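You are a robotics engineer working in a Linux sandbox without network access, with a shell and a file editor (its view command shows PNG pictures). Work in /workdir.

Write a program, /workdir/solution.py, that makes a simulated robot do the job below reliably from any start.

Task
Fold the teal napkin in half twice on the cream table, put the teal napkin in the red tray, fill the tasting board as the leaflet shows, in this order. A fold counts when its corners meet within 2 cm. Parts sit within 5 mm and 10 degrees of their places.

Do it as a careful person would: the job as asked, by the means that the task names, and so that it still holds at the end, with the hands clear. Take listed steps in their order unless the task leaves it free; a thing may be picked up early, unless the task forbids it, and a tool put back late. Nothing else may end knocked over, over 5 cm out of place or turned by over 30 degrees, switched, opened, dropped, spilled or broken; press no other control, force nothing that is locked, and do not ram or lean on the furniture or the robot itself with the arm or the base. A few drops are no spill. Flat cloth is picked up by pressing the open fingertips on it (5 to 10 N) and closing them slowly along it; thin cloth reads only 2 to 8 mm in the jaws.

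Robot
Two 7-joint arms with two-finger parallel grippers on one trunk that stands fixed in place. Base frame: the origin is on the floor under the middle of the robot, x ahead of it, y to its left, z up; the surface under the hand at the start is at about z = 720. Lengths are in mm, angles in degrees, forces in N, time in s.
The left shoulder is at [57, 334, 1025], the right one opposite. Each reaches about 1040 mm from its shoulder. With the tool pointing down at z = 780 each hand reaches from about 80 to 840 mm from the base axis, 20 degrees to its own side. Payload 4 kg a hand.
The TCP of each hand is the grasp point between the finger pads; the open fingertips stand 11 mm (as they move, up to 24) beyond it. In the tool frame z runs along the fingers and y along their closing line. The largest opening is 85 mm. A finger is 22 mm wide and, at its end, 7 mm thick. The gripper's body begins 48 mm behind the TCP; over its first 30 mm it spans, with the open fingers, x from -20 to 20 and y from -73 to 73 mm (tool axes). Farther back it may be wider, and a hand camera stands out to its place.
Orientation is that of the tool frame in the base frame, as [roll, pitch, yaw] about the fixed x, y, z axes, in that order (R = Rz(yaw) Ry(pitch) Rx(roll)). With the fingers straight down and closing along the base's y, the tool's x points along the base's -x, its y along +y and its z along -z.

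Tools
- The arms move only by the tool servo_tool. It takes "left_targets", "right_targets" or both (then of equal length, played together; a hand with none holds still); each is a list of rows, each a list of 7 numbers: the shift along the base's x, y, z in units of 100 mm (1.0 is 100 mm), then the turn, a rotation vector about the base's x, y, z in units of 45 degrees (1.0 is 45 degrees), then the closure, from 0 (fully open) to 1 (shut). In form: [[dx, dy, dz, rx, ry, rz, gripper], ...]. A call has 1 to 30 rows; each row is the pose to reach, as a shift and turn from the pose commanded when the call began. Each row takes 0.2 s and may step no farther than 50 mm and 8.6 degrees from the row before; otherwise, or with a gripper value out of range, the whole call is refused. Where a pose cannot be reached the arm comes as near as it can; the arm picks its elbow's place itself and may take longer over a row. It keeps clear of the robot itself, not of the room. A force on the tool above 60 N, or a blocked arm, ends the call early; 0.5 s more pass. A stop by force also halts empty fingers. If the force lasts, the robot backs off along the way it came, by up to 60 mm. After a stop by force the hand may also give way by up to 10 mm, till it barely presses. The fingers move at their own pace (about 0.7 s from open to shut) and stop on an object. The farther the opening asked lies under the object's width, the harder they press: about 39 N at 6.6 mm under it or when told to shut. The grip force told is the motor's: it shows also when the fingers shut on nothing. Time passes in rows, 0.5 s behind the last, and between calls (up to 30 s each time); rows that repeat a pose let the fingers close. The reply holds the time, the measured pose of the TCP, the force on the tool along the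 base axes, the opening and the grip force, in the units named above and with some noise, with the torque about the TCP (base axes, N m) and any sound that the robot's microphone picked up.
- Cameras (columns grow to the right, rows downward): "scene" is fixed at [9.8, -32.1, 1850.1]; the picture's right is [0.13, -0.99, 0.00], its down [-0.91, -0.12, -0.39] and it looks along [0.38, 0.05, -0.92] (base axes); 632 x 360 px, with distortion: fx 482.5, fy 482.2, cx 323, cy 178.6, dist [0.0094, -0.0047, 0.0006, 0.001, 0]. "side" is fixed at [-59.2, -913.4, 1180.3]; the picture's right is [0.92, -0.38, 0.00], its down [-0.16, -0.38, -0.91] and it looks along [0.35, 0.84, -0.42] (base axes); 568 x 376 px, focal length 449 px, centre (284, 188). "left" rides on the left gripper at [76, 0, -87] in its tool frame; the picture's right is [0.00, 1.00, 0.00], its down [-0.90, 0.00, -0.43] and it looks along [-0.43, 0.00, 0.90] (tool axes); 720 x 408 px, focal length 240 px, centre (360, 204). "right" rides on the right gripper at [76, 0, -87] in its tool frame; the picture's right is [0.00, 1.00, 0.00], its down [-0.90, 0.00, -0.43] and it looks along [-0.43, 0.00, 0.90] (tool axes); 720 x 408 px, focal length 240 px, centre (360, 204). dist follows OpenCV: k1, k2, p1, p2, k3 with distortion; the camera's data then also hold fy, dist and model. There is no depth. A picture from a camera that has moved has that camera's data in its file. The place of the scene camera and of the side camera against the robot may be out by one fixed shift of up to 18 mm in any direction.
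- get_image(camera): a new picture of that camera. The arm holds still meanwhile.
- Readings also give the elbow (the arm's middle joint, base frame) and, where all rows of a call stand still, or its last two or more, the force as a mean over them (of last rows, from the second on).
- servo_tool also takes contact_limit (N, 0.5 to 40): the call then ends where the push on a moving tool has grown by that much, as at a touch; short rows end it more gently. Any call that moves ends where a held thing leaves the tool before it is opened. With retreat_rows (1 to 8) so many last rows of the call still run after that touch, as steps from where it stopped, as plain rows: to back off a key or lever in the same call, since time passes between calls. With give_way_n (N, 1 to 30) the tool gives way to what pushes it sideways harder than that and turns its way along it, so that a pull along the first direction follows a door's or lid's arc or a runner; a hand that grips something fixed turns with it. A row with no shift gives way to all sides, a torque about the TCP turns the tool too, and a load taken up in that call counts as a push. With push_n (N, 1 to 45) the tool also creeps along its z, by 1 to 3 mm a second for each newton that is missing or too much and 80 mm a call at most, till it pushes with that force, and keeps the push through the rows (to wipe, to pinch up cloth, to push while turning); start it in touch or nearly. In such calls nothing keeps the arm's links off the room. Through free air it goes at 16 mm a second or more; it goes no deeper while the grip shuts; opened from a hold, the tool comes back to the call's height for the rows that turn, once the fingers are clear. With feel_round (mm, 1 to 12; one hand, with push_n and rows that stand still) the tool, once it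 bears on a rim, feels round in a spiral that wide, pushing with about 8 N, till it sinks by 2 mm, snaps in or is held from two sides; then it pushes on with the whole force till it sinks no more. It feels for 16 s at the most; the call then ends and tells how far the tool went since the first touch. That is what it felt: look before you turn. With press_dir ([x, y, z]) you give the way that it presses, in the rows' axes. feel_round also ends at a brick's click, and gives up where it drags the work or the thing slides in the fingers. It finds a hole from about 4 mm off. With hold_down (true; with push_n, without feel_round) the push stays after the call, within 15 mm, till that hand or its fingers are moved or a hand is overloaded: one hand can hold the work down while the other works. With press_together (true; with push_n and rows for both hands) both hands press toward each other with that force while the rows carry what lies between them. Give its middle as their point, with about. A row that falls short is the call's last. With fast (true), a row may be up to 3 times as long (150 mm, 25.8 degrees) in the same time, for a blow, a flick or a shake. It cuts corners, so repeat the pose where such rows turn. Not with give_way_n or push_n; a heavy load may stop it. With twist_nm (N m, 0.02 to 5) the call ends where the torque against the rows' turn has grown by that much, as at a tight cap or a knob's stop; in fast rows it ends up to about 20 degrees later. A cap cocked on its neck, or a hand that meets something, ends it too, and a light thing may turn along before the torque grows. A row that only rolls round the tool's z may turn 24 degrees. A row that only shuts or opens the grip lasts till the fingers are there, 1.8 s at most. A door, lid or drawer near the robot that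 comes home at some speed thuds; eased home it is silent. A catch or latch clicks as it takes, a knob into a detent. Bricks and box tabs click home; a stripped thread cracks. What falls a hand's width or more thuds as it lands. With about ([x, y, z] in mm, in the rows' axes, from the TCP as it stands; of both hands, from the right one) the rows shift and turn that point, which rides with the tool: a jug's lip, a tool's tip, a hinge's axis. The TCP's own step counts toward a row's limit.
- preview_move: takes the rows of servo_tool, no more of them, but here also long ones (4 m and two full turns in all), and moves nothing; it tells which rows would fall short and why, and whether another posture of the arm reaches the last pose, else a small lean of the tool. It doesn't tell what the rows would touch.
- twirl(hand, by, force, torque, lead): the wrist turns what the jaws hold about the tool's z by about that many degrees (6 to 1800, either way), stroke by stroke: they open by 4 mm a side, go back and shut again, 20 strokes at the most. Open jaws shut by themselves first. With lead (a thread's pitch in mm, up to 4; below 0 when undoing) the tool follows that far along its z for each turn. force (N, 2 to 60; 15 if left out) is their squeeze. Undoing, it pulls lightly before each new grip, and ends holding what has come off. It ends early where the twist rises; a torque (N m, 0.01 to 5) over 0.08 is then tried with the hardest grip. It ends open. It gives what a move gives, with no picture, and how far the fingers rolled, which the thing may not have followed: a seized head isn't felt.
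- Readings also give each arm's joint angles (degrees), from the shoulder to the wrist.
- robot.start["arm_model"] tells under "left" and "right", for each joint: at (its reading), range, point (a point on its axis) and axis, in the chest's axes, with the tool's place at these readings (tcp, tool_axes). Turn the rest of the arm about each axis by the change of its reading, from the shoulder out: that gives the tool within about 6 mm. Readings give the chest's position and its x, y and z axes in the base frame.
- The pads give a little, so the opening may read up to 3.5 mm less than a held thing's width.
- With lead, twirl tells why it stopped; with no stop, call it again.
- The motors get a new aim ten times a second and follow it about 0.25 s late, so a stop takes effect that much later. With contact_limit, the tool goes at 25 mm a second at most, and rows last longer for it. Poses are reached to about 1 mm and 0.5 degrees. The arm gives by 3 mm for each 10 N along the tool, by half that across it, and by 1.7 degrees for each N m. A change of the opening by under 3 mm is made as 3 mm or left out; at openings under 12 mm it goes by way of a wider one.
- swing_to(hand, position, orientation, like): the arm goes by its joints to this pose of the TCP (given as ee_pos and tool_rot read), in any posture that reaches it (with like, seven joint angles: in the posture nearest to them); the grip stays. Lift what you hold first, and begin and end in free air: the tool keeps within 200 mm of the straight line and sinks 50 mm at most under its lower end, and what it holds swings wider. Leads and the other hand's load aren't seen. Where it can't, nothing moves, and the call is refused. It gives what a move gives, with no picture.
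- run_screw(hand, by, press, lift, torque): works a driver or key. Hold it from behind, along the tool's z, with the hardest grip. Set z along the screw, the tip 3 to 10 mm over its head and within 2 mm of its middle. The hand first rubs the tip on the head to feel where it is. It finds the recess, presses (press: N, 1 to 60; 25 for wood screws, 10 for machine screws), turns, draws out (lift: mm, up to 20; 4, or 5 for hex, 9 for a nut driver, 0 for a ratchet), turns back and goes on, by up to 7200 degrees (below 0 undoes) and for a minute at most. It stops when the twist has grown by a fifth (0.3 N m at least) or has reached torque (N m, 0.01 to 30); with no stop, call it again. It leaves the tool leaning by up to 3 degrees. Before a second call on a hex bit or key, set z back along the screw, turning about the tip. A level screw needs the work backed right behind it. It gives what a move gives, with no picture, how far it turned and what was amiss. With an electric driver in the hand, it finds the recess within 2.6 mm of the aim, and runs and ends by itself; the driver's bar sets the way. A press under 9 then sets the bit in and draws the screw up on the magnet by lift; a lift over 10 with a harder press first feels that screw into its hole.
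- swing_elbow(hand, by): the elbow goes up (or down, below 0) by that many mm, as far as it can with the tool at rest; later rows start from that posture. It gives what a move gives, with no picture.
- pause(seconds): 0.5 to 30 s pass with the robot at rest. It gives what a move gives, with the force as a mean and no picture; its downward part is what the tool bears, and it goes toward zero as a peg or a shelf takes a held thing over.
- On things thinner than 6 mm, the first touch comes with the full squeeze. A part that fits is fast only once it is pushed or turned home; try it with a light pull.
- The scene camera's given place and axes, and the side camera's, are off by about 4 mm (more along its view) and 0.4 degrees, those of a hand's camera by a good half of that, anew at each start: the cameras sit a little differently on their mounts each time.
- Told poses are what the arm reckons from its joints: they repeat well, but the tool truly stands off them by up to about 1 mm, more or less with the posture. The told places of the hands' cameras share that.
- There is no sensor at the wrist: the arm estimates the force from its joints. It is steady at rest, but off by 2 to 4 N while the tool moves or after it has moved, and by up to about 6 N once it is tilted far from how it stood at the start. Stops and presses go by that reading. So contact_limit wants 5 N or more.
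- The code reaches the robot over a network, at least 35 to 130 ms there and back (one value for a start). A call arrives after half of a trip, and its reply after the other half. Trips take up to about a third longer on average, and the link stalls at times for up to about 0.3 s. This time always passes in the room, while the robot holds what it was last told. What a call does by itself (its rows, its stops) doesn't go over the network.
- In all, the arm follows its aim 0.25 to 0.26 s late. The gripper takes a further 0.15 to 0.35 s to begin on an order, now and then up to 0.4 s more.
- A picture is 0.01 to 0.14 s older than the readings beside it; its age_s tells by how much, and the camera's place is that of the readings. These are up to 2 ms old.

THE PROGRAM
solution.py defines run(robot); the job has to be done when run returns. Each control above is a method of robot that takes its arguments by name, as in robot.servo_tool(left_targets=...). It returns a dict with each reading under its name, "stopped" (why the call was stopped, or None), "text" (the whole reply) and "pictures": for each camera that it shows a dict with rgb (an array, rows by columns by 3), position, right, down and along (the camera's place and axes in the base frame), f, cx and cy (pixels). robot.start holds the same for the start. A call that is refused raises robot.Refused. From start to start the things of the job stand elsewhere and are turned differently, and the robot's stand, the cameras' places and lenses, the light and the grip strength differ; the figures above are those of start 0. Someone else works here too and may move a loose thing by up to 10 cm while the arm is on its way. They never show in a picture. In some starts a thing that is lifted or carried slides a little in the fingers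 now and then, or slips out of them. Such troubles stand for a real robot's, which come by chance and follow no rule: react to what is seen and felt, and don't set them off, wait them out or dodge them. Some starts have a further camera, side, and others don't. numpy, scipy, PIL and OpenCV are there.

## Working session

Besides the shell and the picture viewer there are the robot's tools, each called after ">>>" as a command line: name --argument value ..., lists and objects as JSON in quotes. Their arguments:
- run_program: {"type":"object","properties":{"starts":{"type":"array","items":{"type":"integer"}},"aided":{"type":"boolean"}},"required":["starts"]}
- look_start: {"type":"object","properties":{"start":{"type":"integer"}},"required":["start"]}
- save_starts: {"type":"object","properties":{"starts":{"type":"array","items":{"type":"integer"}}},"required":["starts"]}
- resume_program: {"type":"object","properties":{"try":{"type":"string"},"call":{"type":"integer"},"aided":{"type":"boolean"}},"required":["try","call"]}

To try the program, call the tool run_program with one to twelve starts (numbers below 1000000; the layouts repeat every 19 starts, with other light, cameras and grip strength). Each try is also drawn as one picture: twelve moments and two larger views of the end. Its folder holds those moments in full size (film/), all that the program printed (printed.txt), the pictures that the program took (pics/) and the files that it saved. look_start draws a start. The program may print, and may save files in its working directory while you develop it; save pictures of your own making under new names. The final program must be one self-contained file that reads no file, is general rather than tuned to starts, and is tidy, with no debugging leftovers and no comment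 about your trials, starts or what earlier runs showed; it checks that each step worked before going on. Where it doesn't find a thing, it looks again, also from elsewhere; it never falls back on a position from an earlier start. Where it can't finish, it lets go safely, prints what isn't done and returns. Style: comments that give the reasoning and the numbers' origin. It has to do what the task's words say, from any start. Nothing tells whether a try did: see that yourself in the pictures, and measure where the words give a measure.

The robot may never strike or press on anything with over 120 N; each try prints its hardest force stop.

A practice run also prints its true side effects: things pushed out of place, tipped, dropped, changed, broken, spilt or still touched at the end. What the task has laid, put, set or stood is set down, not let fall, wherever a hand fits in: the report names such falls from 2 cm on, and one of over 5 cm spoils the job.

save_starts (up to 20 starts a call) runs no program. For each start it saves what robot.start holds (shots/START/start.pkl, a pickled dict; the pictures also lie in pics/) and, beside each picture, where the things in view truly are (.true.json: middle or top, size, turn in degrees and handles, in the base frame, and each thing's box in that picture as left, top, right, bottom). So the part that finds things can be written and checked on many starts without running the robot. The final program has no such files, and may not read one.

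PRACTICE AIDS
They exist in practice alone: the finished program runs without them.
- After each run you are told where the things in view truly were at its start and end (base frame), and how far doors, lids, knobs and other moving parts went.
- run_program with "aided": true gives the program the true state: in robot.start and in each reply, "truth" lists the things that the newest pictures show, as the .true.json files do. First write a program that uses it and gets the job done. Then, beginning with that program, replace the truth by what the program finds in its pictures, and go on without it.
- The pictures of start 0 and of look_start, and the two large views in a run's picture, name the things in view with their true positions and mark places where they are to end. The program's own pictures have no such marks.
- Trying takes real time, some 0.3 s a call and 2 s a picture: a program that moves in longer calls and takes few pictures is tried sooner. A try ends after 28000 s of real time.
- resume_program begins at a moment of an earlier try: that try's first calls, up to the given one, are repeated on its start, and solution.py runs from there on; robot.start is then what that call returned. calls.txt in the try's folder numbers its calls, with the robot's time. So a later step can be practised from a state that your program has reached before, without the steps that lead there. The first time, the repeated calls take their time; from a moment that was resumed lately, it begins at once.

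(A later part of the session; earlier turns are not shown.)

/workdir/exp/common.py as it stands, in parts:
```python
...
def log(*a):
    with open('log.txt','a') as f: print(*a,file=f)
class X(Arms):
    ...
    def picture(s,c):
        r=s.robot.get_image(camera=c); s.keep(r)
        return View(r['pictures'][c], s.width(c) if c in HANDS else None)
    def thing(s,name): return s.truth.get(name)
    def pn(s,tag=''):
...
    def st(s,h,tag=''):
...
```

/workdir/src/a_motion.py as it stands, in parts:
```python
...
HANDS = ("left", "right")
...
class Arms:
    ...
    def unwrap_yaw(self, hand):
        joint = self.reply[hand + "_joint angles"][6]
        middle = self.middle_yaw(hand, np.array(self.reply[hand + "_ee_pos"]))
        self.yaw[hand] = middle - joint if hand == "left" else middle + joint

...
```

```bash
cd /workdir && cat src/d_napkin.py
```

```text
# ------------------------------------------------------------------ napkin

NEAREST = 215.0      # x of hands that hold it up: the robot's own stand ends at about 150
SIDE = 300.0         # the napkin's edge
PINCH_OPENING = 32.0
GENTLE = 3.0         # a ridge of one layer reads about 2 mm in the jaws, of two layers about 4
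PINCH_FORCE = 7.0    # the middle of the 5 to 10 N that picks cloth up
# A corner is pinched into a ridge along one of its edges; one along the diagonal tends to slide out.
ALONG_RIDGE = 14.0   # from the corner along that edge: half a finger's width and 3 mm
ACROSS_RIDGE = 18.0  # and in from the edge: the outer fingertip stands on the hem
# The way of a hand that lays hanging cloth down under tension, as (ahead of the hem, height) in cloth lengths:
# the catenary that friction of about 0.7 on the lying part can hold.
TRAIL = [(0.25, 0.88), (0.51, 0.71), (0.72, 0.53), (0.89, 0.35), (1.0, 0.18)]
SPRING_BACK = 11.0   # let go, the ridge flattens and pushes the hem this much farther out


class Corner:
    """A convex corner of an outline, with the direction and straight length of each of its two legs."""

    def __init__(self, p, legs, lengths):
        self.p, self.legs, self.lengths = p, legs, lengths
        self.inward = unit(legs[0] + legs[1])
        self.angle = float(np.degrees(np.arccos(np.clip(legs[0] @ legs[1], -1, 1))))

    def grip(self, k):
        """Where to pinch, for a ridge along leg k."""
        leg = self.legs[k]
        inside = perp(leg) * np.sign(perp(leg) @ self.inward)
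        sharpness = max(90 - self.angle, 0) / 3
        return self.p + (ALONG_RIDGE + sharpness) * leg + ACROSS_RIDGE * inside

    def edge_grips(self, towards=None):
        legs = np.argsort(self.lengths)[::-1] if towards is None else [self.leg_towards(towards)]
        return [(self.grip(k), bearing(self.legs[k])) for k in legs]

    def tip_grips(self):
        """In a heap other layers may lie under a corner, so only its very tip is taken."""
        return [(self.p + 17 * self.inward, bearing(self.inward) + turn) for turn in (0, 25, -25)]

    def leg_towards(self, xy):
        return int(np.argmax([leg @ (xy[:2] - self.p) for leg in self.legs]))

    def points_at(self, other):
        """By how many degrees the better leg misses the other corner."""
        way = unit(other.p - self.p)
        return float(np.degrees(np.arccos(np.clip(max(leg @ way for leg in self.legs), -1, 1))))


class Outline:
    """The napkin as seen from above in one picture, taken as lying at height z."""

    def __init__(self, view, room, z=TABLE + 1):
        self.corners, self.points, self.area, self.whole = [], np.zeros((0, 2)), 0.0, False
        seen = view.clear > 0
        if "rack" in room.things:   # the spoons are teal too, and so are their pictures on the leaflet
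            seen &= ~view.covered_by(room.things["rack"]) & ~view.covered_by(room.things["leaflet"], slanted=True)
        # Traced at three times the picture's size, the edge is good to a fraction of a pixel.
        teal = np.where(seen, view.teal - 0.15 * (view.logs[..., 1] < np.log(55)), 0)   # black is noisy
        large = cv2.resize(teal.astype(np.float32), None, fx=3, fy=3, interpolation=cv2.INTER_LINEAR)
        mask = cv2.morphologyEx((large > 0.24).astype(np.uint8), cv2.MORPH_OPEN, np.ones((5, 5)))
        mask = cv2.morphologyEx(mask, cv2.MORPH_CLOSE, np.ones((5, 5)))
        contour = max(cv2.findContours(mask, cv2.RETR_EXTERNAL, cv2.CHAIN_APPROX_NONE)[0], key=cv2.contourArea, default=None)
        if contour is None or cv2.contourArea(contour) < 9 * 250:
            return
        pixels = (contour[:, 0] - 1) / 3
        places = ndimage.gaussian_filter1d(view.on_plane(pixels, z), 1.5, axis=0, mode="wrap")
        # At a spacing of 1 mm an index is a length.
        run = np.concatenate([[0], np.cumsum(np.linalg.norm(np.diff(places, axis=0), axis=1))])
        along = np.arange(0, min(run[-1], 4000))
        self.points = np.stack([np.interp(along, run, places[:, k]) for k in (0, 1)], 1)
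        inside = ndimage.binary_erosion(seen, iterations=3)[tuple(np.round(pixels[:, ::-1]).astype(int).T)]
        self.real = np.interp(along, run, inside) > 0.99   # False where the view ends rather than the napkin
        moments = cv2.moments(self.points.astype(np.float32))
        self.area, self.whole = moments["m00"], bool(self.real.all())
        self.centre = np.array([moments["m10"], moments["m01"]]) / self.area
        self._find_corners()

    def _find_corners(self, leg=20):
        points, count = self.points, len(self.points)
        back, ahead = np.roll(points, leg, 0) - points, np.roll(points, -leg, 0) - points
        winding = np.sign(np.sum(points[:, 0] * np.roll(points[:, 1], -1) - points[:, 1] * np.roll(points[:, 0], -1)))
        cross = winding * (ahead[:, 0] * back[:, 1] - ahead[:, 1] * back[:, 0])
        angle = np.degrees(np.arctan2(cross, np.sum(ahead * back, 1))) % 360
        lowest = ndimage.minimum_filter1d(angle + 1e-6 * np.arange(count), leg + 1, mode="wrap")
        for i in np.flatnonzero((angle < 140) & (angle + 1e-6 * np.arange(count) <= lowest)):
            if not self.real[np.arange(i - leg, i + leg) % count].all():
                continue
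            lines, lengths = [], []
            for way in (1, -1):
                run = points[(i + way * np.arange(min(330, count // 2))) % count]
                length = 20
                while length + 10 < len(run) and self.line(run[4:length + 10])[2] < 2.5 + length / 60:
                    length += 10
                lines.append(self.line(run[4:min(length, 45)]))
                lengths.append(norm(run[min(length, len(run) - 1)] - run[0]))
            (p, u, _), (q, v, _) = lines
            crossing = p + u * ((q - p) @ perp(v)) / (u @ perp(v)) if abs(u @ perp(v)) > 0.2 else points[i]
            self.corners.append(Corner(crossing if norm(crossing - points[i]) < 8 else points[i], (u, v), lengths))

    @staticmethod
    def line(run):
        """Middle, direction and largest deviation of the line through a run of points."""
        middle = run.mean(0)
        way = np.linalg.svd(run - middle, full_matrices=False)[2][0]
        way = way * np.sign(way @ (run[-1] - run[0]))
        return middle, way, float(np.abs((run - middle) @ perp(way)).max())

    def corner_near(self, xy, within):
        near = [c for c in self.corners if norm(c.p - xy) < within]
        return min(near, key=lambda c: norm(c.p - xy) + 0.2 * abs(c.angle - 90), default=None)

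    def rectangle(self):
        """The smallest rectangle round the outline."""
        centre, size, yaw = cv2.minAreaRect(self.points.astype(np.float32))
        return Box(centre, yaw, size, 0)


class Napkin:
    """Spreads the napkin, folds it twice and lays it in the tray."""

    def __init__(self, job):
        self.job, self.arms, self.room = job, job.arms, job.room
        self.spot = None     # the square of free table on which it is to lie flat
        self.centre = None   # where it was last seen
        self.tail = None     # where a corner lies that is known to be a true one

    # ---- looking

    def outline(self, hand, z=TABLE + 1):
        return Outline(self.arms.picture(hand), self.room, z)

    def look(self, height=400.0):
        """The whole outline, from the right hand's camera."""
        self.job.park("left")
        for attempt in range(4):
            tips = at(self.centre + [0, 20], TABLE + height + 40 * attempt - TIP)
            tips[0] = min(tips[0], 580)
            self.job.travel("right", self.job.fingertips_at("right", tips, -90, FULL_OPEN))
            outline = self.outline("right")
            if outline.area:
                self.centre = outline.centre
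            if outline.whole:
                return outline
        if not outline.area:
            raise GiveUp("the napkin is not to be seen")
        return outline

    # ---- room to work in

    def choose_spot(self):
        """The square of table, within both hands' reach, that leaves most room for folding; gives that room in mm.

        The near half, which stays on the table, must be free. The far half is only trailed and lifted again, so it
        may pass over the tray's rim.
        """
        cell, origin = 4.0, np.array([0.0, -620.0])
        grid = origin + cell * np.moveaxis(np.mgrid[0:270, 0:250], 0, -1)
        low = np.minimum(self.room.gap(grid), self.room.table_gap(grid) + 10)
        high = np.minimum(self.room.gap(grid, without=["tray"]), self.room.gap(grid) + 60)
        hand = self.room.gap(np.dstack([grid, np.full(grid.shape[:2], TABLE + 105)])) - 55
        xs, ys = np.meshgrid(self.room.near_edge + np.arange(160, 450, 8), np.arange(-340, 100, 8))
        centres = np.stack([xs.ravel(), ys.ravel()], 1)

        def least(field, axes, xs, ys):
            points = centres[:, None] + np.stack(np.meshgrid(xs, ys), -1).reshape(-1, 2) @ axes
            cells = np.round((points - origin) / cell).astype(int)
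            return field[cells[..., 0], cells[..., 1]].min(1)

        best, half, across = None, SIDE / 2, np.linspace(-SIDE / 2, SIDE / 2, 21)
        for yaw in range(-30, 31, 5):
            axes = Box((0, 0), yaw, (SIDE, SIDE), 0).axes
            gap = np.min([least(low, axes, np.linspace(-half, 10, 12), across),
                          least(high, axes, np.linspace(10, half - 20, 8), across),
                          least(hand, axes, np.linspace(-half, half - 25, 8), [15 - half, half - 15])], axis=0)
            far = np.max([np.linalg.norm(centres + [half - 25, side * half] @ axes - self.arms.SHOULDER[name][:2], axis=1)
                          for name, side in zip(HANDS, (1, -1))], axis=0)
            score = np.minimum(gap, 35) + 0.1 * gap - 0.1 * np.maximum(far - 640, 0) - 0.4 * np.maximum(far - 740, 0) - 0.25 * abs(yaw) \
                - 0.15 * np.maximum(450 - centres[:, 0], 0) - 0.01 * np.abs(centres[:, 1] + 60)
            i = int(np.argmax(score))
            if best is None or score[i] > best[0]:
                best = (score[i], gap[i], Box(centres[i], yaw, (SIDE, SIDE), 0))
        self.spot = best[2]
        return best[1]

    # ---- taking hold and letting go

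    def pinch_pose(self, hand, grips, near=None):
        """Of the grips (place, bearing of the ridge), the pose that has most room and strains the arm least."""
        options = []
        for rank, (xy, ridge) in enumerate(grips):
            for half in (0, 180):
                yaw = self.arms.allowed_yaw(hand, xy, ridge + half)
                pose = self.job.fingertips_at(hand, at(xy, TABLE), yaw, PINCH_OPENING, level=True)
                cost = 10 * rank + norm(pose.lean) + 5 * max(10 - self.room.hand_gap(pose), 0) \
                    + max(abs(yaw - self.arms.middle_yaw(hand, xy)) - 125, 0) + 100 * (abs(wrap(yaw - ridge, 180)) > 1) \
                    + 0.05 * abs(yaw - (self.arms.yaw[hand] if near is None else near)) + 500 * (not self.arms.reaches(hand, pose))
                options.append((cost, rank, pose))
        return min(options, key=lambda option: option[0])[1:]

    def pinch(self, hand, pose):
        """Presses the open fingertips on the cloth and shuts them along it; tells whether they hold a single layer."""
        arms = self.arms
        t0 = self.arms.reply['clock']
        self.job.go({hand: pose.shifted(6 * UP)}, step=30)
        arms.move({hand: pose.shifted(-8 * UP)}, step=4, contact_limit=5)
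        now = arms.pose(hand)
        arms.play({hand: [now.but(opening=o) for o in (pose.opening, pose.opening / 2, GENTLE, GENTLE, GENTLE)]},
                  push_n=PINCH_FORCE, press_dir=[0, 0, -1])
        # Friction on the table holds the fingers back, so the press is eased until they come to rest.
        for attempt in range(3):
            before = arms.width(hand)
            log('   sq', self.arms.width(hand), self.arms.squeeze(hand))
            if before < GENTLE + 0.3:
                break
            arms.move({hand: arms.pose(hand).shifted(0.8 * UP)}, rest=1)
            if arms.width(hand) > before - 0.3 and arms.squeeze(hand) > 6:
                break
        # Several layers are held gently: a hard squeeze drives them into each other and leaves a knot.
        if arms.width(hand) < GENTLE + 0.5 or arms.squeeze(hand) < 8:
            arms.move({hand: arms.pose(hand).but(opening=0)}, rest=2)
        log('  pinch', hand, now.p, 'w', self.arms.width(hand), self.arms.squeeze(hand), arms.opening[hand], 'dt', round(self.arms.reply['clock'] - t0, 1), round(now.yaw), now.lean.round())
        if not self.holds(hand):
            raise Setback("the fingers shut on no cloth")
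        return arms.width(hand) < GENTLE

    def holds(self, hand):
        return self.arms.width(hand) > 0.7 and self.arms.squeeze(hand) > 1

    def tips(self, hand):
        pose = self.arms.pose(hand)
        return pose.p + TIP * pose.axes[:, 2]

    def carry(self, ways, turn=None, step=30.0, rest=0):
        """Leads the fingertips of the hands in `ways` through their points, turning each by `turn` degrees in all."""
        poses = {}
        for hand, points in ways.items():
            first = self.arms.pose(hand).yaw
            yaws = np.linspace(first, first + (turn or {}).get(hand, 0.0), len(points) + 1)[1:]
            poses[hand] = [self.job.fingertips_at(hand, np.array(p, float), yaw, self.arms.opening[hand]) for p, yaw in zip(points, yaws)]
        stopped = self.arms.move(poses, step=step, rest=rest)
        if stopped or not all(self.holds(hand) for hand in ways):
            raise Setback(stopped or "the napkin slipped from the fingers")

    def let_go(self, hands):
        now = {hand: self.arms.pose(hand).but(opening=PINCH_OPENING + 6) for hand in hands}
        if not now:
            return
        self.arms.move(now, rest=2)
        self.arms.move({hand: pose.shifted(70 * UP) for hand, pose in now.items()}, step=18)

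    def floor(self, xy):
        """The lowest height at which opening fingers stay clear of what stands at xy."""
        return max([TABLE + 4] + [TABLE + box.height + 6 for box in self.room.solids() if box.distance(np.array(xy[:2])) < 38])

    def take_corner(self, hand, corner, grips):
        """Finds a corner again from close by and pinches it by one of `grips(corner)`; tells as `pinch` does."""
        pose = self.pinch_pose(hand, grips(corner))[1]
        self.job.travel(hand, pose.shifted(100 * UP))
        again = self.outline(hand).corner_near(corner.p, 25)
        if again is None:
            raise Setback("the napkin's corner is no longer where it was")
        corner.p, corner.legs, corner.inward = again.p, again.legs, again.inward
        return self.pinch(hand, self.pinch_pose(hand, grips(again))[1])

    # ---- spreading

    def hang_and_drag(self, twist):
        """Lets the napkin hang from the right hand, then trails it over the table, where it lies as a pleated fan."""
        here, spot, length = self.tips("right"), self.spot, np.sqrt(2) * SIDE - 15
        start = spot.place([-30, 130])
        turn = self.arms.allowed_yaw("right", start, spot.yaw + twist, 360, twist) - self.arms.pose("right").yaw
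        self.carry({"right": [at(here, here[2] + 120), at((here[:2] + self.centre) / 2, TABLE + 280), at(start, TABLE + length + 15)]},
                   {"right": turn}, rest=3)
        self.carry({"right": [at(spot.place([-30, 115 - length * x]), TABLE + length * z) for x, z in TRAIL]
                    + [at(spot.place([-30, 100 - length]), TABLE + 50)]}, step=25)
        self.centre = spot.place([-30, -80])

    def look_left(self, over):
        self.job.travel("left", self.job.fingertips_at("left", at(over, TABLE + 200), 180, FULL_OPEN))
        return self.outline("left")

    @staticmethod
    def neighbour_of(outline, held, slack):
        """A cleanly lying corner at the other end of an edge from the corner that is held, or None."""
        held = Corner(held[:2], np.eye(2), (0, 0))
        found = [c for c in outline.corners if abs(norm(c.p - held.p) - SIDE + 20) < 1.5 * slack
                 and abs(c.angle - 90) < slack and c.points_at(held) < slack and min(c.lengths) > 50 - slack]
        return min(found, key=lambda c: abs(c.angle - 90) + c.points_at(held), default=None)

    def hem_grips(self, outline, apex):
        """Places on the fan's far hem, 6 to 12 cm from the tail, where no other layer reaches; the best first.

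        Pleats run along rays from the held corner, while a far hem's line passes it at the length of an edge.
        """
        points, grips = outline.points, []
        far = np.where(outline.real, np.linalg.norm(points - apex, axis=1), 0)
        tail = points[np.argmax(far)]
        for i in range(0, len(points), 5):
            near = np.arange(i - 17, i + 18) % len(points)
            middle, way, bend = Outline.line(points[near])
            outward = perp(way) * np.sign(perp(way) @ (middle - apex))
            reach, apart = (middle - apex) @ outward, norm(middle - tail)
            place = middle - (ALONG_RIDGE - 2) * outward
            if outline.real[near].all() and bend < 2.5 and reach > SIDE - 85 and apart > 45 and self.room.gap(place) > 26 \
                    and cv2.pointPolygonTest(points.astype(np.float32), tuple(map(float, place)), True) > 8:
                grips.append((abs(apart - 90) + 10 * bend + 0.5 * abs(reach - SIDE + 15), place, bearing(outward), apart))
        grips.sort(key=lambda grip: grip[0])
        log('   tail', far.max().round(), 'hems', [(round(g[0]), g[1].round().tolist(), round(g[3])) for g in grips[:4]])
        return [grip[1:3] for grip in grips[:4]]

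    def open_out(self, corner, grips):
        """Starts from one corner, finds a neighbour of it, and trails the napkin flat by the two.

        Stretched between a corner and a place on the far hem, the cloth falls into two flat flaps of unequal size;
        the larger one stands out beyond the smaller with the neighbour as a single layer.
        """
        spot = self.spot
        self.take_corner("right", corner, grips)
        for twist in (-90, -180, -135, -225):
            self.hang_and_drag(twist)
            held = self.tips("right")
            apex = held[:2] - 12 * spot.axes[1]
            outline = self.look_left(spot.place([-10, 30]))
            self.arms.pn('fan')
            tail = max(outline.corners, key=lambda c: norm(c.p - apex), default=None)
            log('   corners', held.round(), [(c.p.round().tolist(), round(norm(c.p - apex)), round(c.angle), np.round(c.lengths).tolist()) for c in outline.corners if c.angle < 125])
            if tail is None:
                raise Setback("the napkin did not trail out")
            neighbour, grips = self.neighbour_of(outline, apex, 14), self.hem_grips(outline, apex)
            if norm(tail.p - apex) < 1.2 * SIDE and not neighbour:
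                # More than a corner is in the grip. The tail is a true one, so that is where to start.
                self.tail = tail.p
                return self.set_down(["right"], -spot.axes[1])
            if neighbour or grips:
                break
            self.job.park("left")
        else:
            raise Setback("no hem shows in the trailed napkin")
        if not neighbour:
            pose = self.pinch_pose("left", grips)[1]
            self.job.travel("left", pose.shifted(70 * UP))
            self.pinch("left", pose)
            span = norm(self.tips("left") - held)
            log('span', span)
            # The corner beyond the left hand stands out sideways by up to 60 mm.
            self.trail({"left": 85, "right": 85 - span}, 250, 115)
            self.set_down(["left"], spot.axes[0])
            held = self.tips("right")
            outline = self.look_left(spot.place([-50, 20]))
            self.arms.pn('tent')
            log('   corners', held.round(), [(c.p.round().tolist(), round(norm(c.p - held[:2])), round(c.angle), np.round(c.lengths).tolist()) for c in outline.corners if c.angle < 125])
            neighbour = self.neighbour_of(outline, held, 25)
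            if not neighbour:
                return self.set_down(["right"], spot.axes[0])
        self.take_corner("left", neighbour, lambda c: c.edge_grips(held) + c.edge_grips())
        half = min(norm(self.tips("left") - self.tips("right")), SIDE - 20) / 2
        log('span2', 2 * half)
        self.trail({"left": half, "right": -half}, SIDE - 15, 130)
        self.set_down(HANDS, spot.axes[0])

    def trail(self, sides, length, last):
        """Lifts the napkin with both hands, at `sides` across the spot, and trails it away from the robot to `last`."""
        spot, span = self.spot, sides["left"] - sides["right"]
        now = {hand: self.tips(hand) for hand in HANDS}
        middle, way = (now["left"] + now["right"])[:2] / 2, bearing(now["left"] - now["right"])
        nearest = min(spot.place([0, side])[0] for side in sides.values())
        first = max(last - length - 55, NEAREST - nearest)
        start, turn = spot.place([first, (sides["left"] + sides["right"]) / 2]), spot.yaw + 90 - way
        body, high = (middle + self.centre) / 2, length + 25
        rise = max(now["left"][2], now["right"][2]) - TABLE + 40
        course = [(middle, 0, rise), (body, 0, 0.7 * high), (body, 0.1 * turn, high)]
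        course += [(body + t * (start - body), t * turn, high) for t in (0.4, 0.7, 1)]
        ways = {hand: [at(xy + sign * span / 2 * heading(way + a), TABLE + z) for xy, a, z in course] for hand, sign in zip(HANDS, (1, -1))}
        yaws = {hand: self.arms.pose(hand).yaw + turn for hand in HANDS}
        turns = {hand: turn + self.arms.allowed_yaw(hand, ways[hand][-1], yaw, 10, yaw) - yaw for hand, yaw in yaws.items()}
        self.carry(ways, turns, rest=5)
        hem = min(first + 25, last - length)
        course = [(first + 25, length)] + [(max(hem + length * x, first + 30), length * z) for x, z in TRAIL] + [(last, 40)]
        self.carry({hand: [at(spot.place([x, side]), TABLE + z) for x, z in course] for hand, side in sides.items()}, step=25)
        self.centre = spot.place([last - length / 2, 0])

    def set_down(self, hands, way):
        ends = {hand: self.tips(hand)[:2] + 8 * way for hand in hands}
        self.carry({hand: [at(end, self.floor(end))] for hand, end in ends.items()}, step=20)
        self.let_go(hands)

    def neighbours(self, outline):
        """The best two corners that are the ends of one edge, the left hand's first, and whether both lie cleanly."""
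        pairs = []
        for a in outline.corners:
            for b in outline.corners:
                way = a.p - b.p
                if way[1] <= 0 or not SIDE - 50 < norm(way) < SIDE + 15:
                    continue
                faults = [abs(a.angle - 90), abs(b.angle - 90), a.points_at(b), b.points_at(a)]
                if max(faults) < 28 and abs(bearing(way) - 90) < 50:
                    clean = max(faults) < 13 and norm(way) > SIDE - 14 and min(a.lengths + b.lengths) > 40
                    cost = sum(faults) + abs(norm(way) - SIDE) + 0.5 * abs(bearing(way) - 90) + 0.1 * (a.p + b.p)[0] - 40 * clean
                    pairs.append((cost, a, b, clean))
        return min(pairs, key=lambda pair: pair[0])[1:] if pairs else None

    def first_fold(self, left, right, clean):
        """Trails the napkin flat by two neighbouring corners, then brings them back onto the other two."""
        clean &= self.take_corner("right", right, lambda c: c.edge_grips(left.p))
        clean &= self.take_corner("left", left, lambda c: c.edge_grips(right.p))
        side = norm(left.p - right.p)
        half = norm((self.tips("left") - self.tips("right"))[:2]) / 2 + 1
        log('side', side, 2 * half, clean)
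        spot, sides = self.spot, {"left": half, "right": -half}
        for attempt in range(3):
            self.trail(sides, SIDE - 15, 130)
            self.arms.pn('trailed')
            if not clean:
                return self.set_down(HANDS, spot.axes[0])
            course = [(100, 75), (50, 105), (-10, 105), (-50, 90)]
            self.carry({hand: [at(spot.place([x, side]), TABLE + z) for x, z in course] for hand, side in sides.items()}, step=20)
            corners = {}
            for hand, sign in zip(HANDS, (1, -1)):
                corners[hand] = self.outline(hand).corner_near(spot.place([-SIDE / 2, sign * SIDE / 2]), 60)
                c = corners[hand]
                log(hand, 'bottom', c and (spot.local(c.p).round(), c.p.round(), round(c.angle), np.round(c.lengths)))
            self.arms.pn('mid')
            if None not in corners.values() and abs(norm(corners["left"].p - corners["right"].p) - side) < 12:
                break
        else:
            self.trail(sides, SIDE - 15, 130)
            return self.set_down(HANDS, spot.axes[0])
        across = unit(corners["left"].p - corners["right"].p)
        middle = (corners["left"].p + corners["right"].p) / 2 - perp(across) * (ACROSS_RIDGE + SPRING_BACK)
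        ends = {hand: middle + side * across for hand, side in sides.items()}
        self.carry({hand: [at(end - 20 * perp(across), TABLE + 45), at(end, TABLE + 14), at(end, TABLE + 6)] for hand, end in ends.items()}, step=15)
        self.arms.pn('down')
        self.let_go(HANDS)
        self.centre = spot.place([-SIDE / 4, 0])

    def is_half(self, outline):
        box = outline.rectangle()
        return abs(min(box.size) - 150) < 25 and abs(max(box.size) - 300) < 25 and outline.area > 0.85 * np.prod(box.size)

    def spread(self):
        for attempt in range(6):
            outline = self.look()
            self.arms.pn(f'look area {outline.area:.0f} {outline.whole} {outline.rectangle().size.round()}')
            log('   corners', [(c.p.round().tolist(), round(c.angle), np.round(c.lengths).tolist()) for c in outline.corners if c.angle < 125])
            if self.is_half(outline):
                return outline
            if self.arms.reply['clock'] > 230: break
            pair, tail, self.tail = self.neighbours(outline), self.tail is not None and outline.corner_near(self.tail, 25), None
            try:
                if pair:
                    self.first_fold(*pair)
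                elif tail:
                    self.open_out(tail, Corner.edge_grips if tail.angle > 75 else Corner.tip_grips)
                else:
                    best = max(outline.corners, key=lambda c: min(min(c.lengths), 35) - max(abs(c.angle - 75), 15) + norm(c.p - outline.centre))
                    self.open_out(best, Corner.edge_grips if min(best.lengths) > 75 and best.angle > 75 else Corner.tip_grips)
            except Setback as why:
                log('SETBACK', why)
                self.drop_all()
        raise GiveUp("the napkin would not lie flat")

    def drop_all(self):
        """After a mishap: lays down what each hand still holds, and takes the hands up."""
        for hand in HANDS:
            if self.holds(hand):
                here = self.tips(hand)
                over = self.spot.place(np.clip(self.spot.local(here), -60, 60))
                if here[2] > TABLE + 80:
                    self.arms.move({hand: self.job.fingertips_at(hand, at(here, self.floor(here) + 20), self.arms.pose(hand).yaw, self.arms.opening[hand])}, step=25)
        self.let_go([hand for hand in HANDS if self.arms.opening[hand] < PINCH_OPENING])
```

```bash
cd /workdir && cat exp/common.py exp/e4.py exp/e6.py build.sh lg.sh mont.py ld.py tr.py
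```

```text
import time
def log(*a):
    with open('log.txt','a') as f: print(*a,file=f)
class X(Arms):
    def __init__(s,robot):
        super().__init__(robot); s.truth={}; s.keep(robot.start)
    def keep(s,r):
        if r.get('truth'):
            s.all=r['truth']
            for t in r['truth']: s.truth[t['name']]=t
    def call(s,tool,**k):
        r=super().call(tool,**k); s.keep(r)
        if r['stopped'] and 'contact_limit' not in k: log('STOP',tool,r['stopped'])
        odd=[l[:170] for l in r['text'].split('\n') if 'short' in l or 'sound' in l or 'heard' in l]
        if odd: log('TEXT',r['clock'],odd)
        return r
    def picture(s,c):
        r=s.robot.get_image(camera=c); s.keep(r)
        return View(r['pictures'][c], s.width(c) if c in HANDS else None)
    def thing(s,name): return s.truth.get(name)
    def pn(s,tag=''):
        n=s.thing('teal napkin'); log(s.reply['clock'],time.strftime('%M:%S'),tag,'NAP',n and (np.array(n['own_corners'],int).tolist(),n['lies_open'],n['top_z']))
    def st(s,h,tag=''):
        p=s.pose(h); log(f"{tag} t={s.reply['clock']} {h} p={p.p} yaw={p.yaw:.1f} lean={p.lean.round(1)} F={s.force(h)} w={s.width(h)} q={np.round(s.reply[h+'_joint angles']).tolist()}")
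def home(a):
    r=a.call('swing_to',hand='left',position=[340,330,1050],orientation=[180,0,-90],like=[0,20,-10,90,5,70,80]); a.unwrap_yaw('left')
def true_room(T):
    room=Room(); tb=T['cream table']['top']; room.near_edge=tb[0]-305
    pos=lambda n:T[n].get('centre',T[n].get('top'))
    room.things['tray']=Box(pos('red tray'),T['red tray']['yaw'],(210,210),20,10)
    room.things['board']=Box((tb[0]-175,tb[1]+325),0,(96,245),20)
    if 'garnish rack' in T: room.things['rack']=Box(pos('garnish rack'),T['garnish rack']['yaw']+90,(50,275),95)
    else: room.things['rack']=Box(np.array(pos('table number')[:2])+120*heading(T['table number']['yaw']+180),T['table number']['yaw']+90,(50,275),95)
    room.things['leaflet']=Box(pos('tasting leaflet') if 'tasting leaflet' in T else (tb[0]+194,tb[1]+390),0,(193,420),265)
    for n in('vanilla','strawberry','chocolate'):
        if n+' taster' in T: room.things[n]=Box(pos(n+' taster'),0,(0,0),60,25)
    return room
def run(robot):
    a=X(robot); home(a); a.picture('left'); room=true_room(a.truth); job=Job(a,room); n=Napkin(job)
    n.centre=np.array(a.thing('teal napkin')['centre'][:2])
    log('gap',n.choose_spot(),n.spot.centre,n.spot.yaw)
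    try: n.spread()
    except GiveUp as e: print('GIVEUP',e)
    a.pn('end')
def run(robot):
    a=X(robot); home(a); a.picture('left'); room=true_room(a.truth); job=Job(a,room); n=Napkin(job)
    n.centre=np.array(a.thing('teal napkin')['centre'][:2]); n.choose_spot()
    outline=n.look()
    best = max(outline.corners, key=lambda c: min(min(c.lengths), 35) - max(abs(c.angle - 75), 15) + norm(c.p - outline.centre))
    n.take_corner('right',best,Corner.tip_grips)
    def d(tag,pic=True):
        if pic: a.picture('left')
        o=np.array(a.thing('teal napkin')['own_corners']); log(tag,np.linalg.norm(o[1:]-o[0],axis=1).round(),'drop',(o[0,2]-o[1:,2]).round(),'w',a.width('right'),a.reply['clock'],time.strftime('%M:%S'))
    here=n.tips('right'); top=at(n.spot.place([-30,40]),1190)
    n.carry({'right':[at(here,840),at(here,1000),at(here,1150),top]},rest=3)
    job.go({'left':Pose([top[0]-20,top[1]+330,1040],90,(0,-50))})
    d('hang')
    p=a.pose('right')
    a.play({'right':[p.shifted(z*UP) for z in (70,-50,70,-50,70,-50,70,-50,0,0,0,0)]},fast=True); d('vert')
    a.play({'right':[p.shifted([x,0,0]) for x in (60,-60,60,-60,60,-60,60,-60,0,0,0,0,0,0)]},fast=True); d('horiz')
    a.play({'right':[p.shifted(z*UP) for z in (70,70,-70,-70,70,70,-70,-70,70,70,-70,-70,0,0,0,0)]},fast=True); d('vert slow')
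    a.play({'right':[p.shifted([x,0,0]) for x in (70,70,-70,-70,70,70,-70,-70,70,70,-70,-70,0,0,0,0,0,0,0,0)]},fast=True); d('horiz slow')
    job.go({'left':Pose([340,330,1050],90)})
    n.centre=top[:2]; n.hang_and_drag(-90); n.look_left(n.spot.place([-10,30])); d('fan',False)
#!/bin/bash
cd /workdir; cat src/*.py > solution.py; for f in "$@"; do cat exp/$f.py >> solution.py; done; python3 -m py_compile solution.py; date
#!/bin/bash
# compact log view: lg.sh run start [pattern]
grep -v '   sq ' runs/$1_start$2/log.txt | grep -E "${3:-.}" | sed -E 's/\.0\b//g; s/, /,/g; s/ +/ /g; s/([0-9]\.[0-9])[0-9]+/\1/g; s/ [0-9]{2}:[0-9]{2} / /' | cut -c1-${W:-170}
import sys,cv2,numpy as np,glob
def mont(files,out,cols=2,w=640):
    ims=[]
    for f in files:
        im=cv2.imread(f) if isinstance(f,str) else f
        im=cv2.resize(im,(w,int(im.shape[0]*w/im.shape[1])),interpolation=cv2.INTER_AREA)
        if isinstance(f,str): cv2.putText(im,f.split('/')[-1][:-4],(4,14),0,0.45,(0,0,255),1)
        ims.append(im)
    h=max(i.shape[0] for i in ims)
    ims=[np.pad(i,((0,h-i.shape[0]),(0,0),(0,0))) for i in ims]
    while len(ims)%cols: ims.append(ims[0]*0)
    cv2.imwrite(out,np.vstack([np.hstack(ims[k:k+cols]) for k in range(0,len(ims),cols)]))
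if __name__=='__main__':
    mont(sys.argv[3:],'/workdir/view/m.png',int(sys.argv[1]),int(sys.argv[2]))
import json, cv2, numpy as np
import solution as S
def load(f,opening=None):
    f=f[:-4] if f.endswith('.png') else f
    c=json.load(open(f+'.json')); c['rgb']=cv2.imread(f+'.png')[...,::-1].copy()
    return S.View(c,opening)
import json,glob
def truth(i):
    d={}
    for f in sorted(glob.glob(f'/workdir/shots/{i}/pics/*.true.json')):
        for t in json.load(open(f))['things']:
            k=(t['name'],tuple(t.get('centre',t.get('top'))))
            d[k]=t
    return list(d.values())
```

```bash
cd /workdir && ls runs/012_start7 runs/012_start7/pics runs/012_start7/film; python3 mont.py 3 520 $(ls runs/012_start7/pics/*_left.png | tail -6) $(ls runs/012_start10/pics/*_left.png | tail -2) $(ls runs/012_start2/pics/*_left.png | tail -1)
```

```text
runs/012_start7:
calls.txt
film
film.png
log.txt
pics
printed.txt
solution.py

runs/012_start7/film:
00_0s.png
01_13s.png
02_21s.png
03_27s.png
04_33s.png
05_40s.png
06_40s.png
07_47s.png
08_57s.png
09_64s.png
10_70s.png
11_75s.png

runs/012_start7/pics:
000_left.json
000_left.png
000_right.json
000_right.png
000_scene.json
000_scene.png
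000_side.json
000_side.png
003_left.json
003_left.png
005_right.json
005_right.png
008_right.json
008_right.png
018_left.json
018_left.png
020_left.json
020_left.png
023_left.json
023_left.png
025_left.json
025_left.png
028_left.json
028_left.png
035_left.json
035_left.png
```

View /workdir/view/m.png

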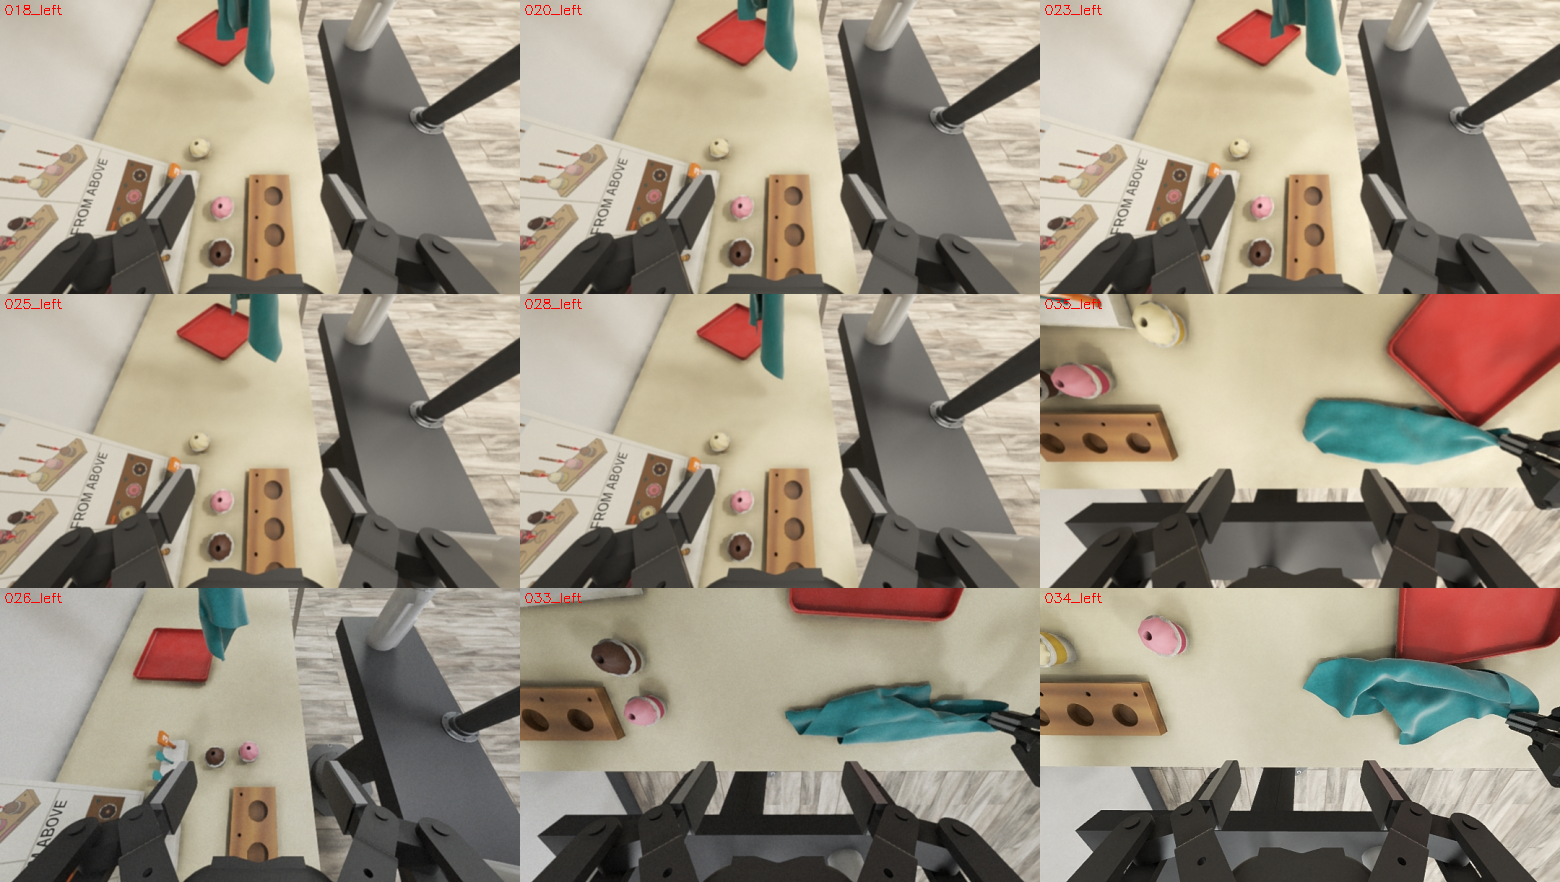

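```bash
cd /workdir && cut -c1-260 runs/012_start2/calls.txt | tail -12; python3 mont.py 3 520 runs/012_start2/film/0[6-9]*.png runs/012_start2/film/1*.png
```

```text
15 40.1 s get_image
16 40.9 s servo_tool
17 41.0 s get_image
18 41.7 s servo_tool
19 41.8 s get_image
20 42.7 s servo_tool
21 42.7 s get_image
22 44.7 s servo_tool
23 50.0 s servo_tool
24 56.2 s servo_tool
25 60.3 s servo_tool
26 60.3 s get_image
```

View /workdir/view/m.png

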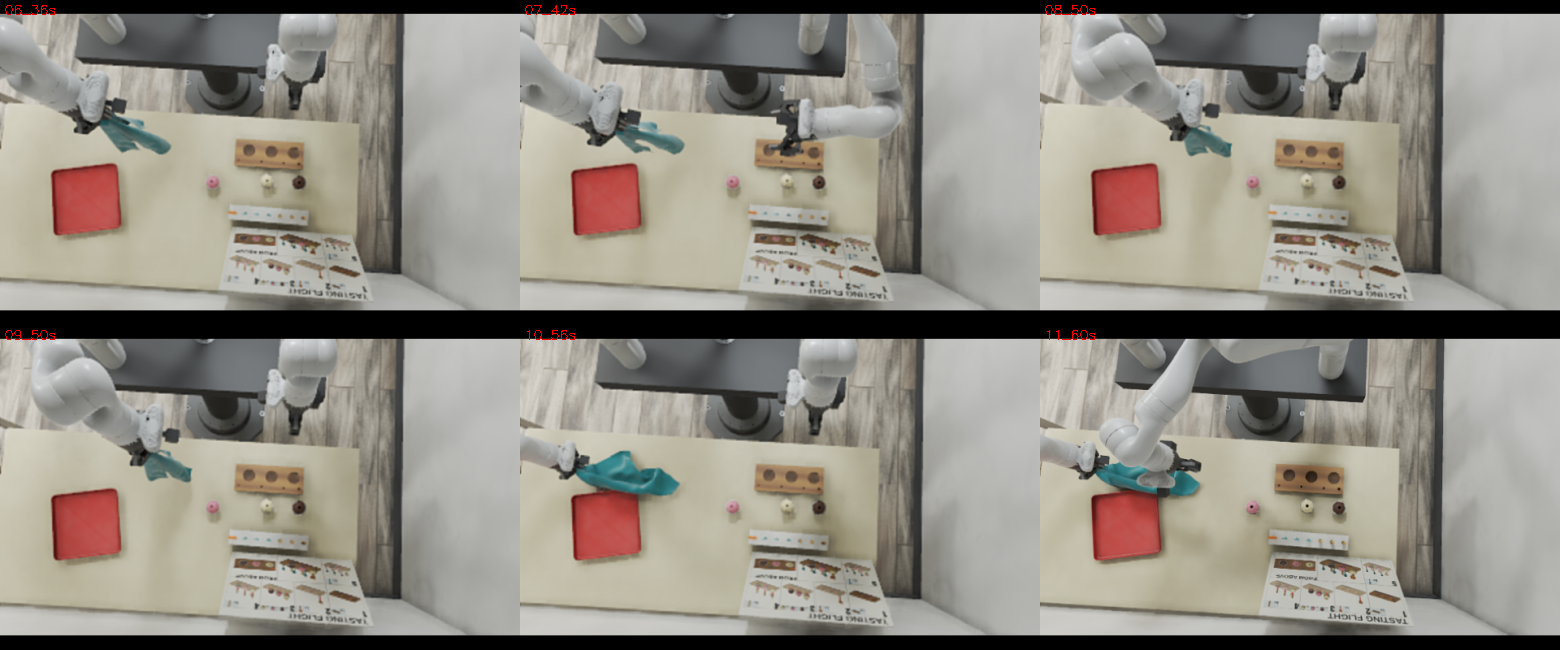

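```bash
cd /workdir && W=250 ./lg.sh 011 12 | tail -22; tail -8 runs/011_start12/calls.txt; python3 mont.py 3 520 $(ls runs/011_start12/pics/*.png | tail -6)
```

```text
130 fan NAP ([[327,-372,763],[335,-169,722],[371,58,722],[315,-228,720]],0.3,783)
 corners [ 327. -357. 770.] [([373,59],431,68,[108,27]),([296,-428],66,43,[148,176])]
 tail 425 hems [(17,[311,-15],90),(26,[314,-12],85),(29,[318,-9],80),(30,[308,-17],95)]
 pinch left [311.4 -14.7 745. ] w 1.5 35.3 0 dt 7.4 131 [ 0. -0.]
span 345.4
159.3 tent NAP ([[487,-331,753],[381,-79,728],[521,76,723],[298,-138,721]],0.5,775)
 corners [ 476. -322. 760.] [([297,-141],254,97,[226,259]),([477,-378],56,31,[77,115])]
 pinch left [ 315.5 -136.3 744.6] w 2.2 7 0 dt 11 133 [0. 0.]
span2 245.3
196 look area 75770 True [311. 292.] NAP ([[527,-209,750],[272,-181,728],[288,128,721],[524,72,724]],0.7,753)
 corners [([286,126],92,[237,258]),([270,-187],90,[238,247]),([532,-222],40,[38,38]),([539,-178],124,[49,37]),([544,72],99,[258,189])]
 pinch right [ 287.3 -168.5 744.5] w 2.2 7.8 0 dt 11 -86 [0. 0.]
 pinch left [299.2 114.4 744.7] w 2.2 4.6 0 dt 11.4 80 [0. 0.]
side 316.2 284.4 True
235.9 trailed NAP ([[250,-206,727],[510,-211,760],[535,86,762],[273,103,721]],0.8,776)
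left bottom (array([-126., 149.]),array([272.,107.]),95,array([99.,79.]))
right bottom (array([-120.,-165.]),array([ 250.,-206.]),93,array([ 87.,138.]))
239.1 mid NAP ([[249,-206,726],[332,-197,809],[357,101,811],[273,103,721]],0.4,825)
241.4 down NAP ([[252,-203,731],[290,-201,725],[310,97,728],[274,102,721]],0.4,744)
252.3 look area 44790 True [322. 149.] NAP ([[249,-204,728],[268,-207,727],[282,102,726],[272,101,721]],0.4,742)
 corners [([272,98],102,[218,129]),([250,-203],121,[27,278]),([384,-226],80,[318,98]),([406,96],88,[134,318])]
252.3 end NAP ([[249,-204,728],[268,-207,727],[282,102,726],[272,101,721]],0.4,742)
93 239.1 s get_image
94 239.2 s get_image
95 241.4 s servo_tool
96 244.0 s servo_tool
97 245.4 s servo_tool
98 248.7 s servo_tool
99 252.3 s servo_tool
100 252.3 s get_image
```

View /workdir/view/m.png

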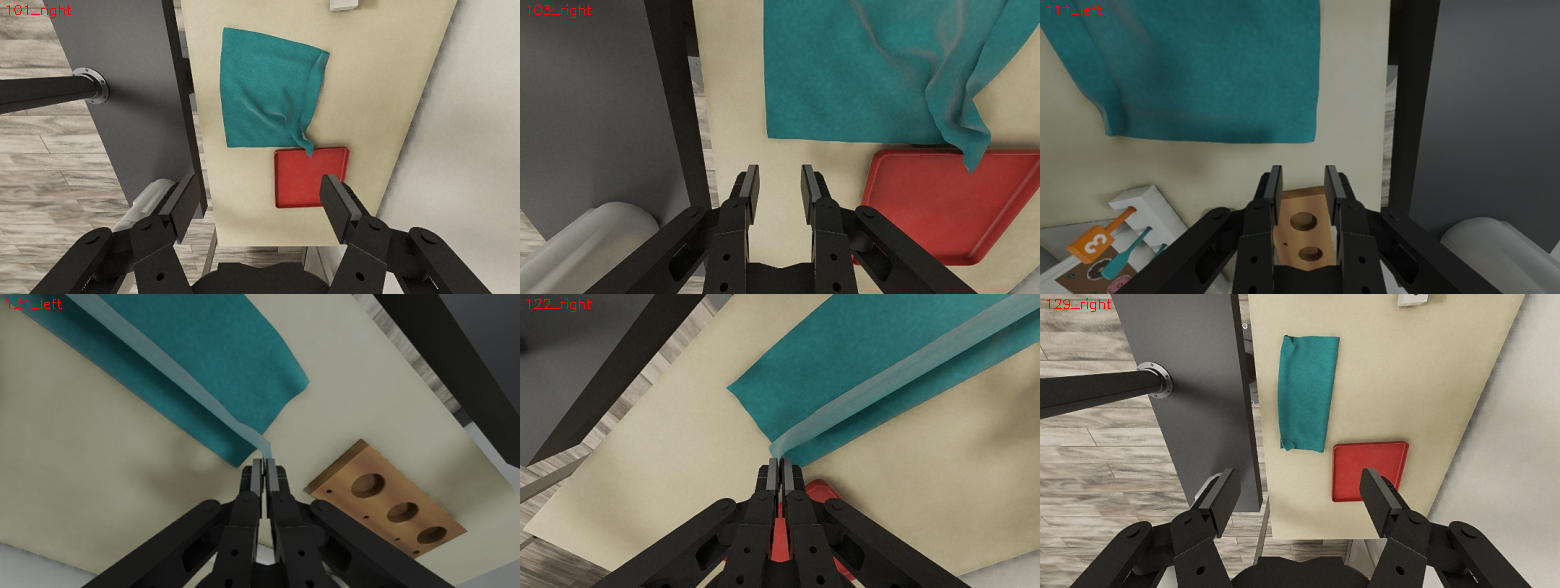

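```bash
cd /workdir && cat > exp/r1.py <<'EOF'
import os
def run(robot):
    log('begin',time.strftime('%H:%M:%S'),os.getcwd(),os.path.exists('/workdir/build.sh'),os.listdir('/tmp')[:10], robot.start.keys())
    a=X.__new__(X); a.robot=robot; a.truth={}
    a.reply=robot.pause(seconds=0.5); a.yaw={}; a.opening={}
    for h in HANDS: a.unwrap_yaw(h); a.opening[h]=0.0
    a.picture('scene'); a.pn('mid')
    for h in HANDS: a.st(h)
    log(a.thing('teal napkin'))
    log('end',time.strftime('%H:%M:%S'))
EOF
./build.sh common r1
```

```text
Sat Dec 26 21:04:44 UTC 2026
```

>>> resume_program --try "011_start12" --call 94 --aided true

```text
start 12: the program ran to its end; ended at 240 s after 2 calls; force stops 0; side effects: tf napkin is still touched; picture: runs/013_start12/film.png
truly, at the start (base frame, mm): teal napkin middle [441.0, 6.0, 739.0], its own corners [[462.0, 109.0, 721.0], [499.0, 0.0, 721.0], [499.0, -73.0, 721.0], [361.0, -4.0, 721.0]], 22% lying open; cream table top [505.0, 0.0, 720.0], turned -90.0 degrees; red tray top [534.0, -298.0, 724.0], turned -87.0 degrees; vanilla taster middle [425.0, 345.0, 750.0], turned -78.0 degrees; wafer roll middle [534.0, 416.0, 762.0], turned -85.0 degrees; gelato spoon middle [544.0, 296.0, 771.0], turned -85.0 degrees; strawberry taster middle [442.0, 241.0, 750.0], turned 10.0 degrees; wafer roll middle [538.0, 376.0, 762.0], turned -85.0 degrees; gelato spoon middle [547.0, 256.0, 771.0], turned -85.0 degrees; chocolate taster middle [433.0, 520.0, 750.0], turned -49.0 degrees; wafer roll middle [541.0, 336.0, 762.0], turned -85.0 degrees; gelato spoon middle [550.0, 216.0, 771.0], turned -85.0 degrees; table number middle [553.0, 176.0, 771.0], turned -85.0 degrees; tasting leaflet middle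 [694.0, 423.0, 853.0], turned -90.0 degrees; garnish rack middle [544.0, 296.0, 734.0], turned -85.0 degrees; tasting board middle [330.0, 325.0, 730.0], turned -90.0 degrees
truly, at the end (base frame, mm): teal napkin middle [333.0, -53.0, 746.0], its own corners [[249.0, -206.0, 726.0], [332.0, -197.0, 809.0], [356.0, 102.0, 811.0], [273.0, 103.0, 721.0]], 45% lying open; cream table top [505.0, 0.0, 720.0], turned -90.0 degrees; red tray top [534.0, -298.0, 724.0], turned -87.0 degrees; vanilla taster middle [425.0, 345.0, 750.0], turned -78.0 degrees; wafer roll middle [534.0, 416.0, 762.0], turned -85.0 degrees; gelato spoon middle [544.0, 296.0, 771.0], turned -85.0 degrees; strawberry taster middle [442.0, 241.0, 750.0], turned 10.0 degrees; wafer roll middle [538.0, 376.0, 762.0], turned -85.0 degrees; gelato spoon middle [547.0, 256.0, 771.0], turned -85.0 degrees; chocolate taster middle [433.0, 520.0, 750.0], turned -49.0 degrees; wafer roll middle [541.0, 336.0, 762.0], turned -85.0 degrees; gelato spoon middle [550.0, 216.0, 771.0], turned -85.0 degrees; table number middle [553.0, 176.0, 771.0], turned -85.0 degrees; tasting board middle [330.0, 325.0, 730.0], turned -90.0 degrees; red tray middle [534.0, -298.0, 730.0], turned -87.0 degrees; garnish rack middle [544.0, 296.0, 734.0], turned -85.0 degrees
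```

>>> resume_program --try "011_start12" --call 100 --aided true

```text
start 12: the program ran to its end; ended at 254 s after 2 calls; force stops 0; side effects: none; picture: runs/014_start12/film.png
truly, at the start (base frame, mm): teal napkin middle [441.0, 6.0, 739.0], its own corners [[462.0, 109.0, 721.0], [499.0, 0.0, 721.0], [499.0, -73.0, 721.0], [361.0, -4.0, 721.0]], 22% lying open; cream table top [505.0, 0.0, 720.0], turned -90.0 degrees; red tray top [534.0, -298.0, 724.0], turned -87.0 degrees; vanilla taster middle [425.0, 345.0, 750.0], turned -78.0 degrees; wafer roll middle [534.0, 416.0, 762.0], turned -85.0 degrees; gelato spoon middle [544.0, 296.0, 771.0], turned -85.0 degrees; strawberry taster middle [442.0, 241.0, 750.0], turned 10.0 degrees; wafer roll middle [538.0, 376.0, 762.0], turned -85.0 degrees; gelato spoon middle [547.0, 256.0, 771.0], turned -85.0 degrees; chocolate taster middle [433.0, 520.0, 750.0], turned -49.0 degrees; wafer roll middle [541.0, 336.0, 762.0], turned -85.0 degrees; gelato spoon middle [550.0, 216.0, 771.0], turned -85.0 degrees; table number middle [553.0, 176.0, 771.0], turned -85.0 degrees; tasting leaflet middle [694.0, 423.0, 853.0], turned -90.0 degrees; garnish rack middle [544.0, 296.0, 734.0], turned -85.0 degrees; tasting board middle [330.0, 325.0, 730.0], turned -90.0 degrees
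truly, at the end (base frame, mm): teal napkin middle [321.0, -55.0, 723.0], its own corners [[249.0, -204.0, 728.0], [268.0, -207.0, 727.0], [282.0, 102.0, 726.0], [272.0, 101.0, 721.0]], 46% lying open; cream table top [505.0, 0.0, 720.0], turned -90.0 degrees; red tray top [534.0, -298.0, 724.0], turned -87.0 degrees; vanilla taster middle [425.0, 345.0, 750.0], turned -78.0 degrees; strawberry taster middle [442.0, 241.0, 750.0], turned 10.0 degrees; gelato spoon middle [547.0, 256.0, 771.0], turned -85.0 degrees; chocolate taster middle [433.0, 520.0, 750.0], turned -49.0 degrees; gelato spoon middle [550.0, 216.0, 771.0], turned -85.0 degrees; table number middle [553.0, 176.0, 771.0], turned -85.0 degrees; tasting board middle [330.0, 325.0, 730.0], turned -90.0 degrees; garnish rack middle [544.0, 296.0, 734.0], turned -85.0 degrees; tasting leaflet middle [694.0, 423.0, 853.0], turned -90.0 degrees
```

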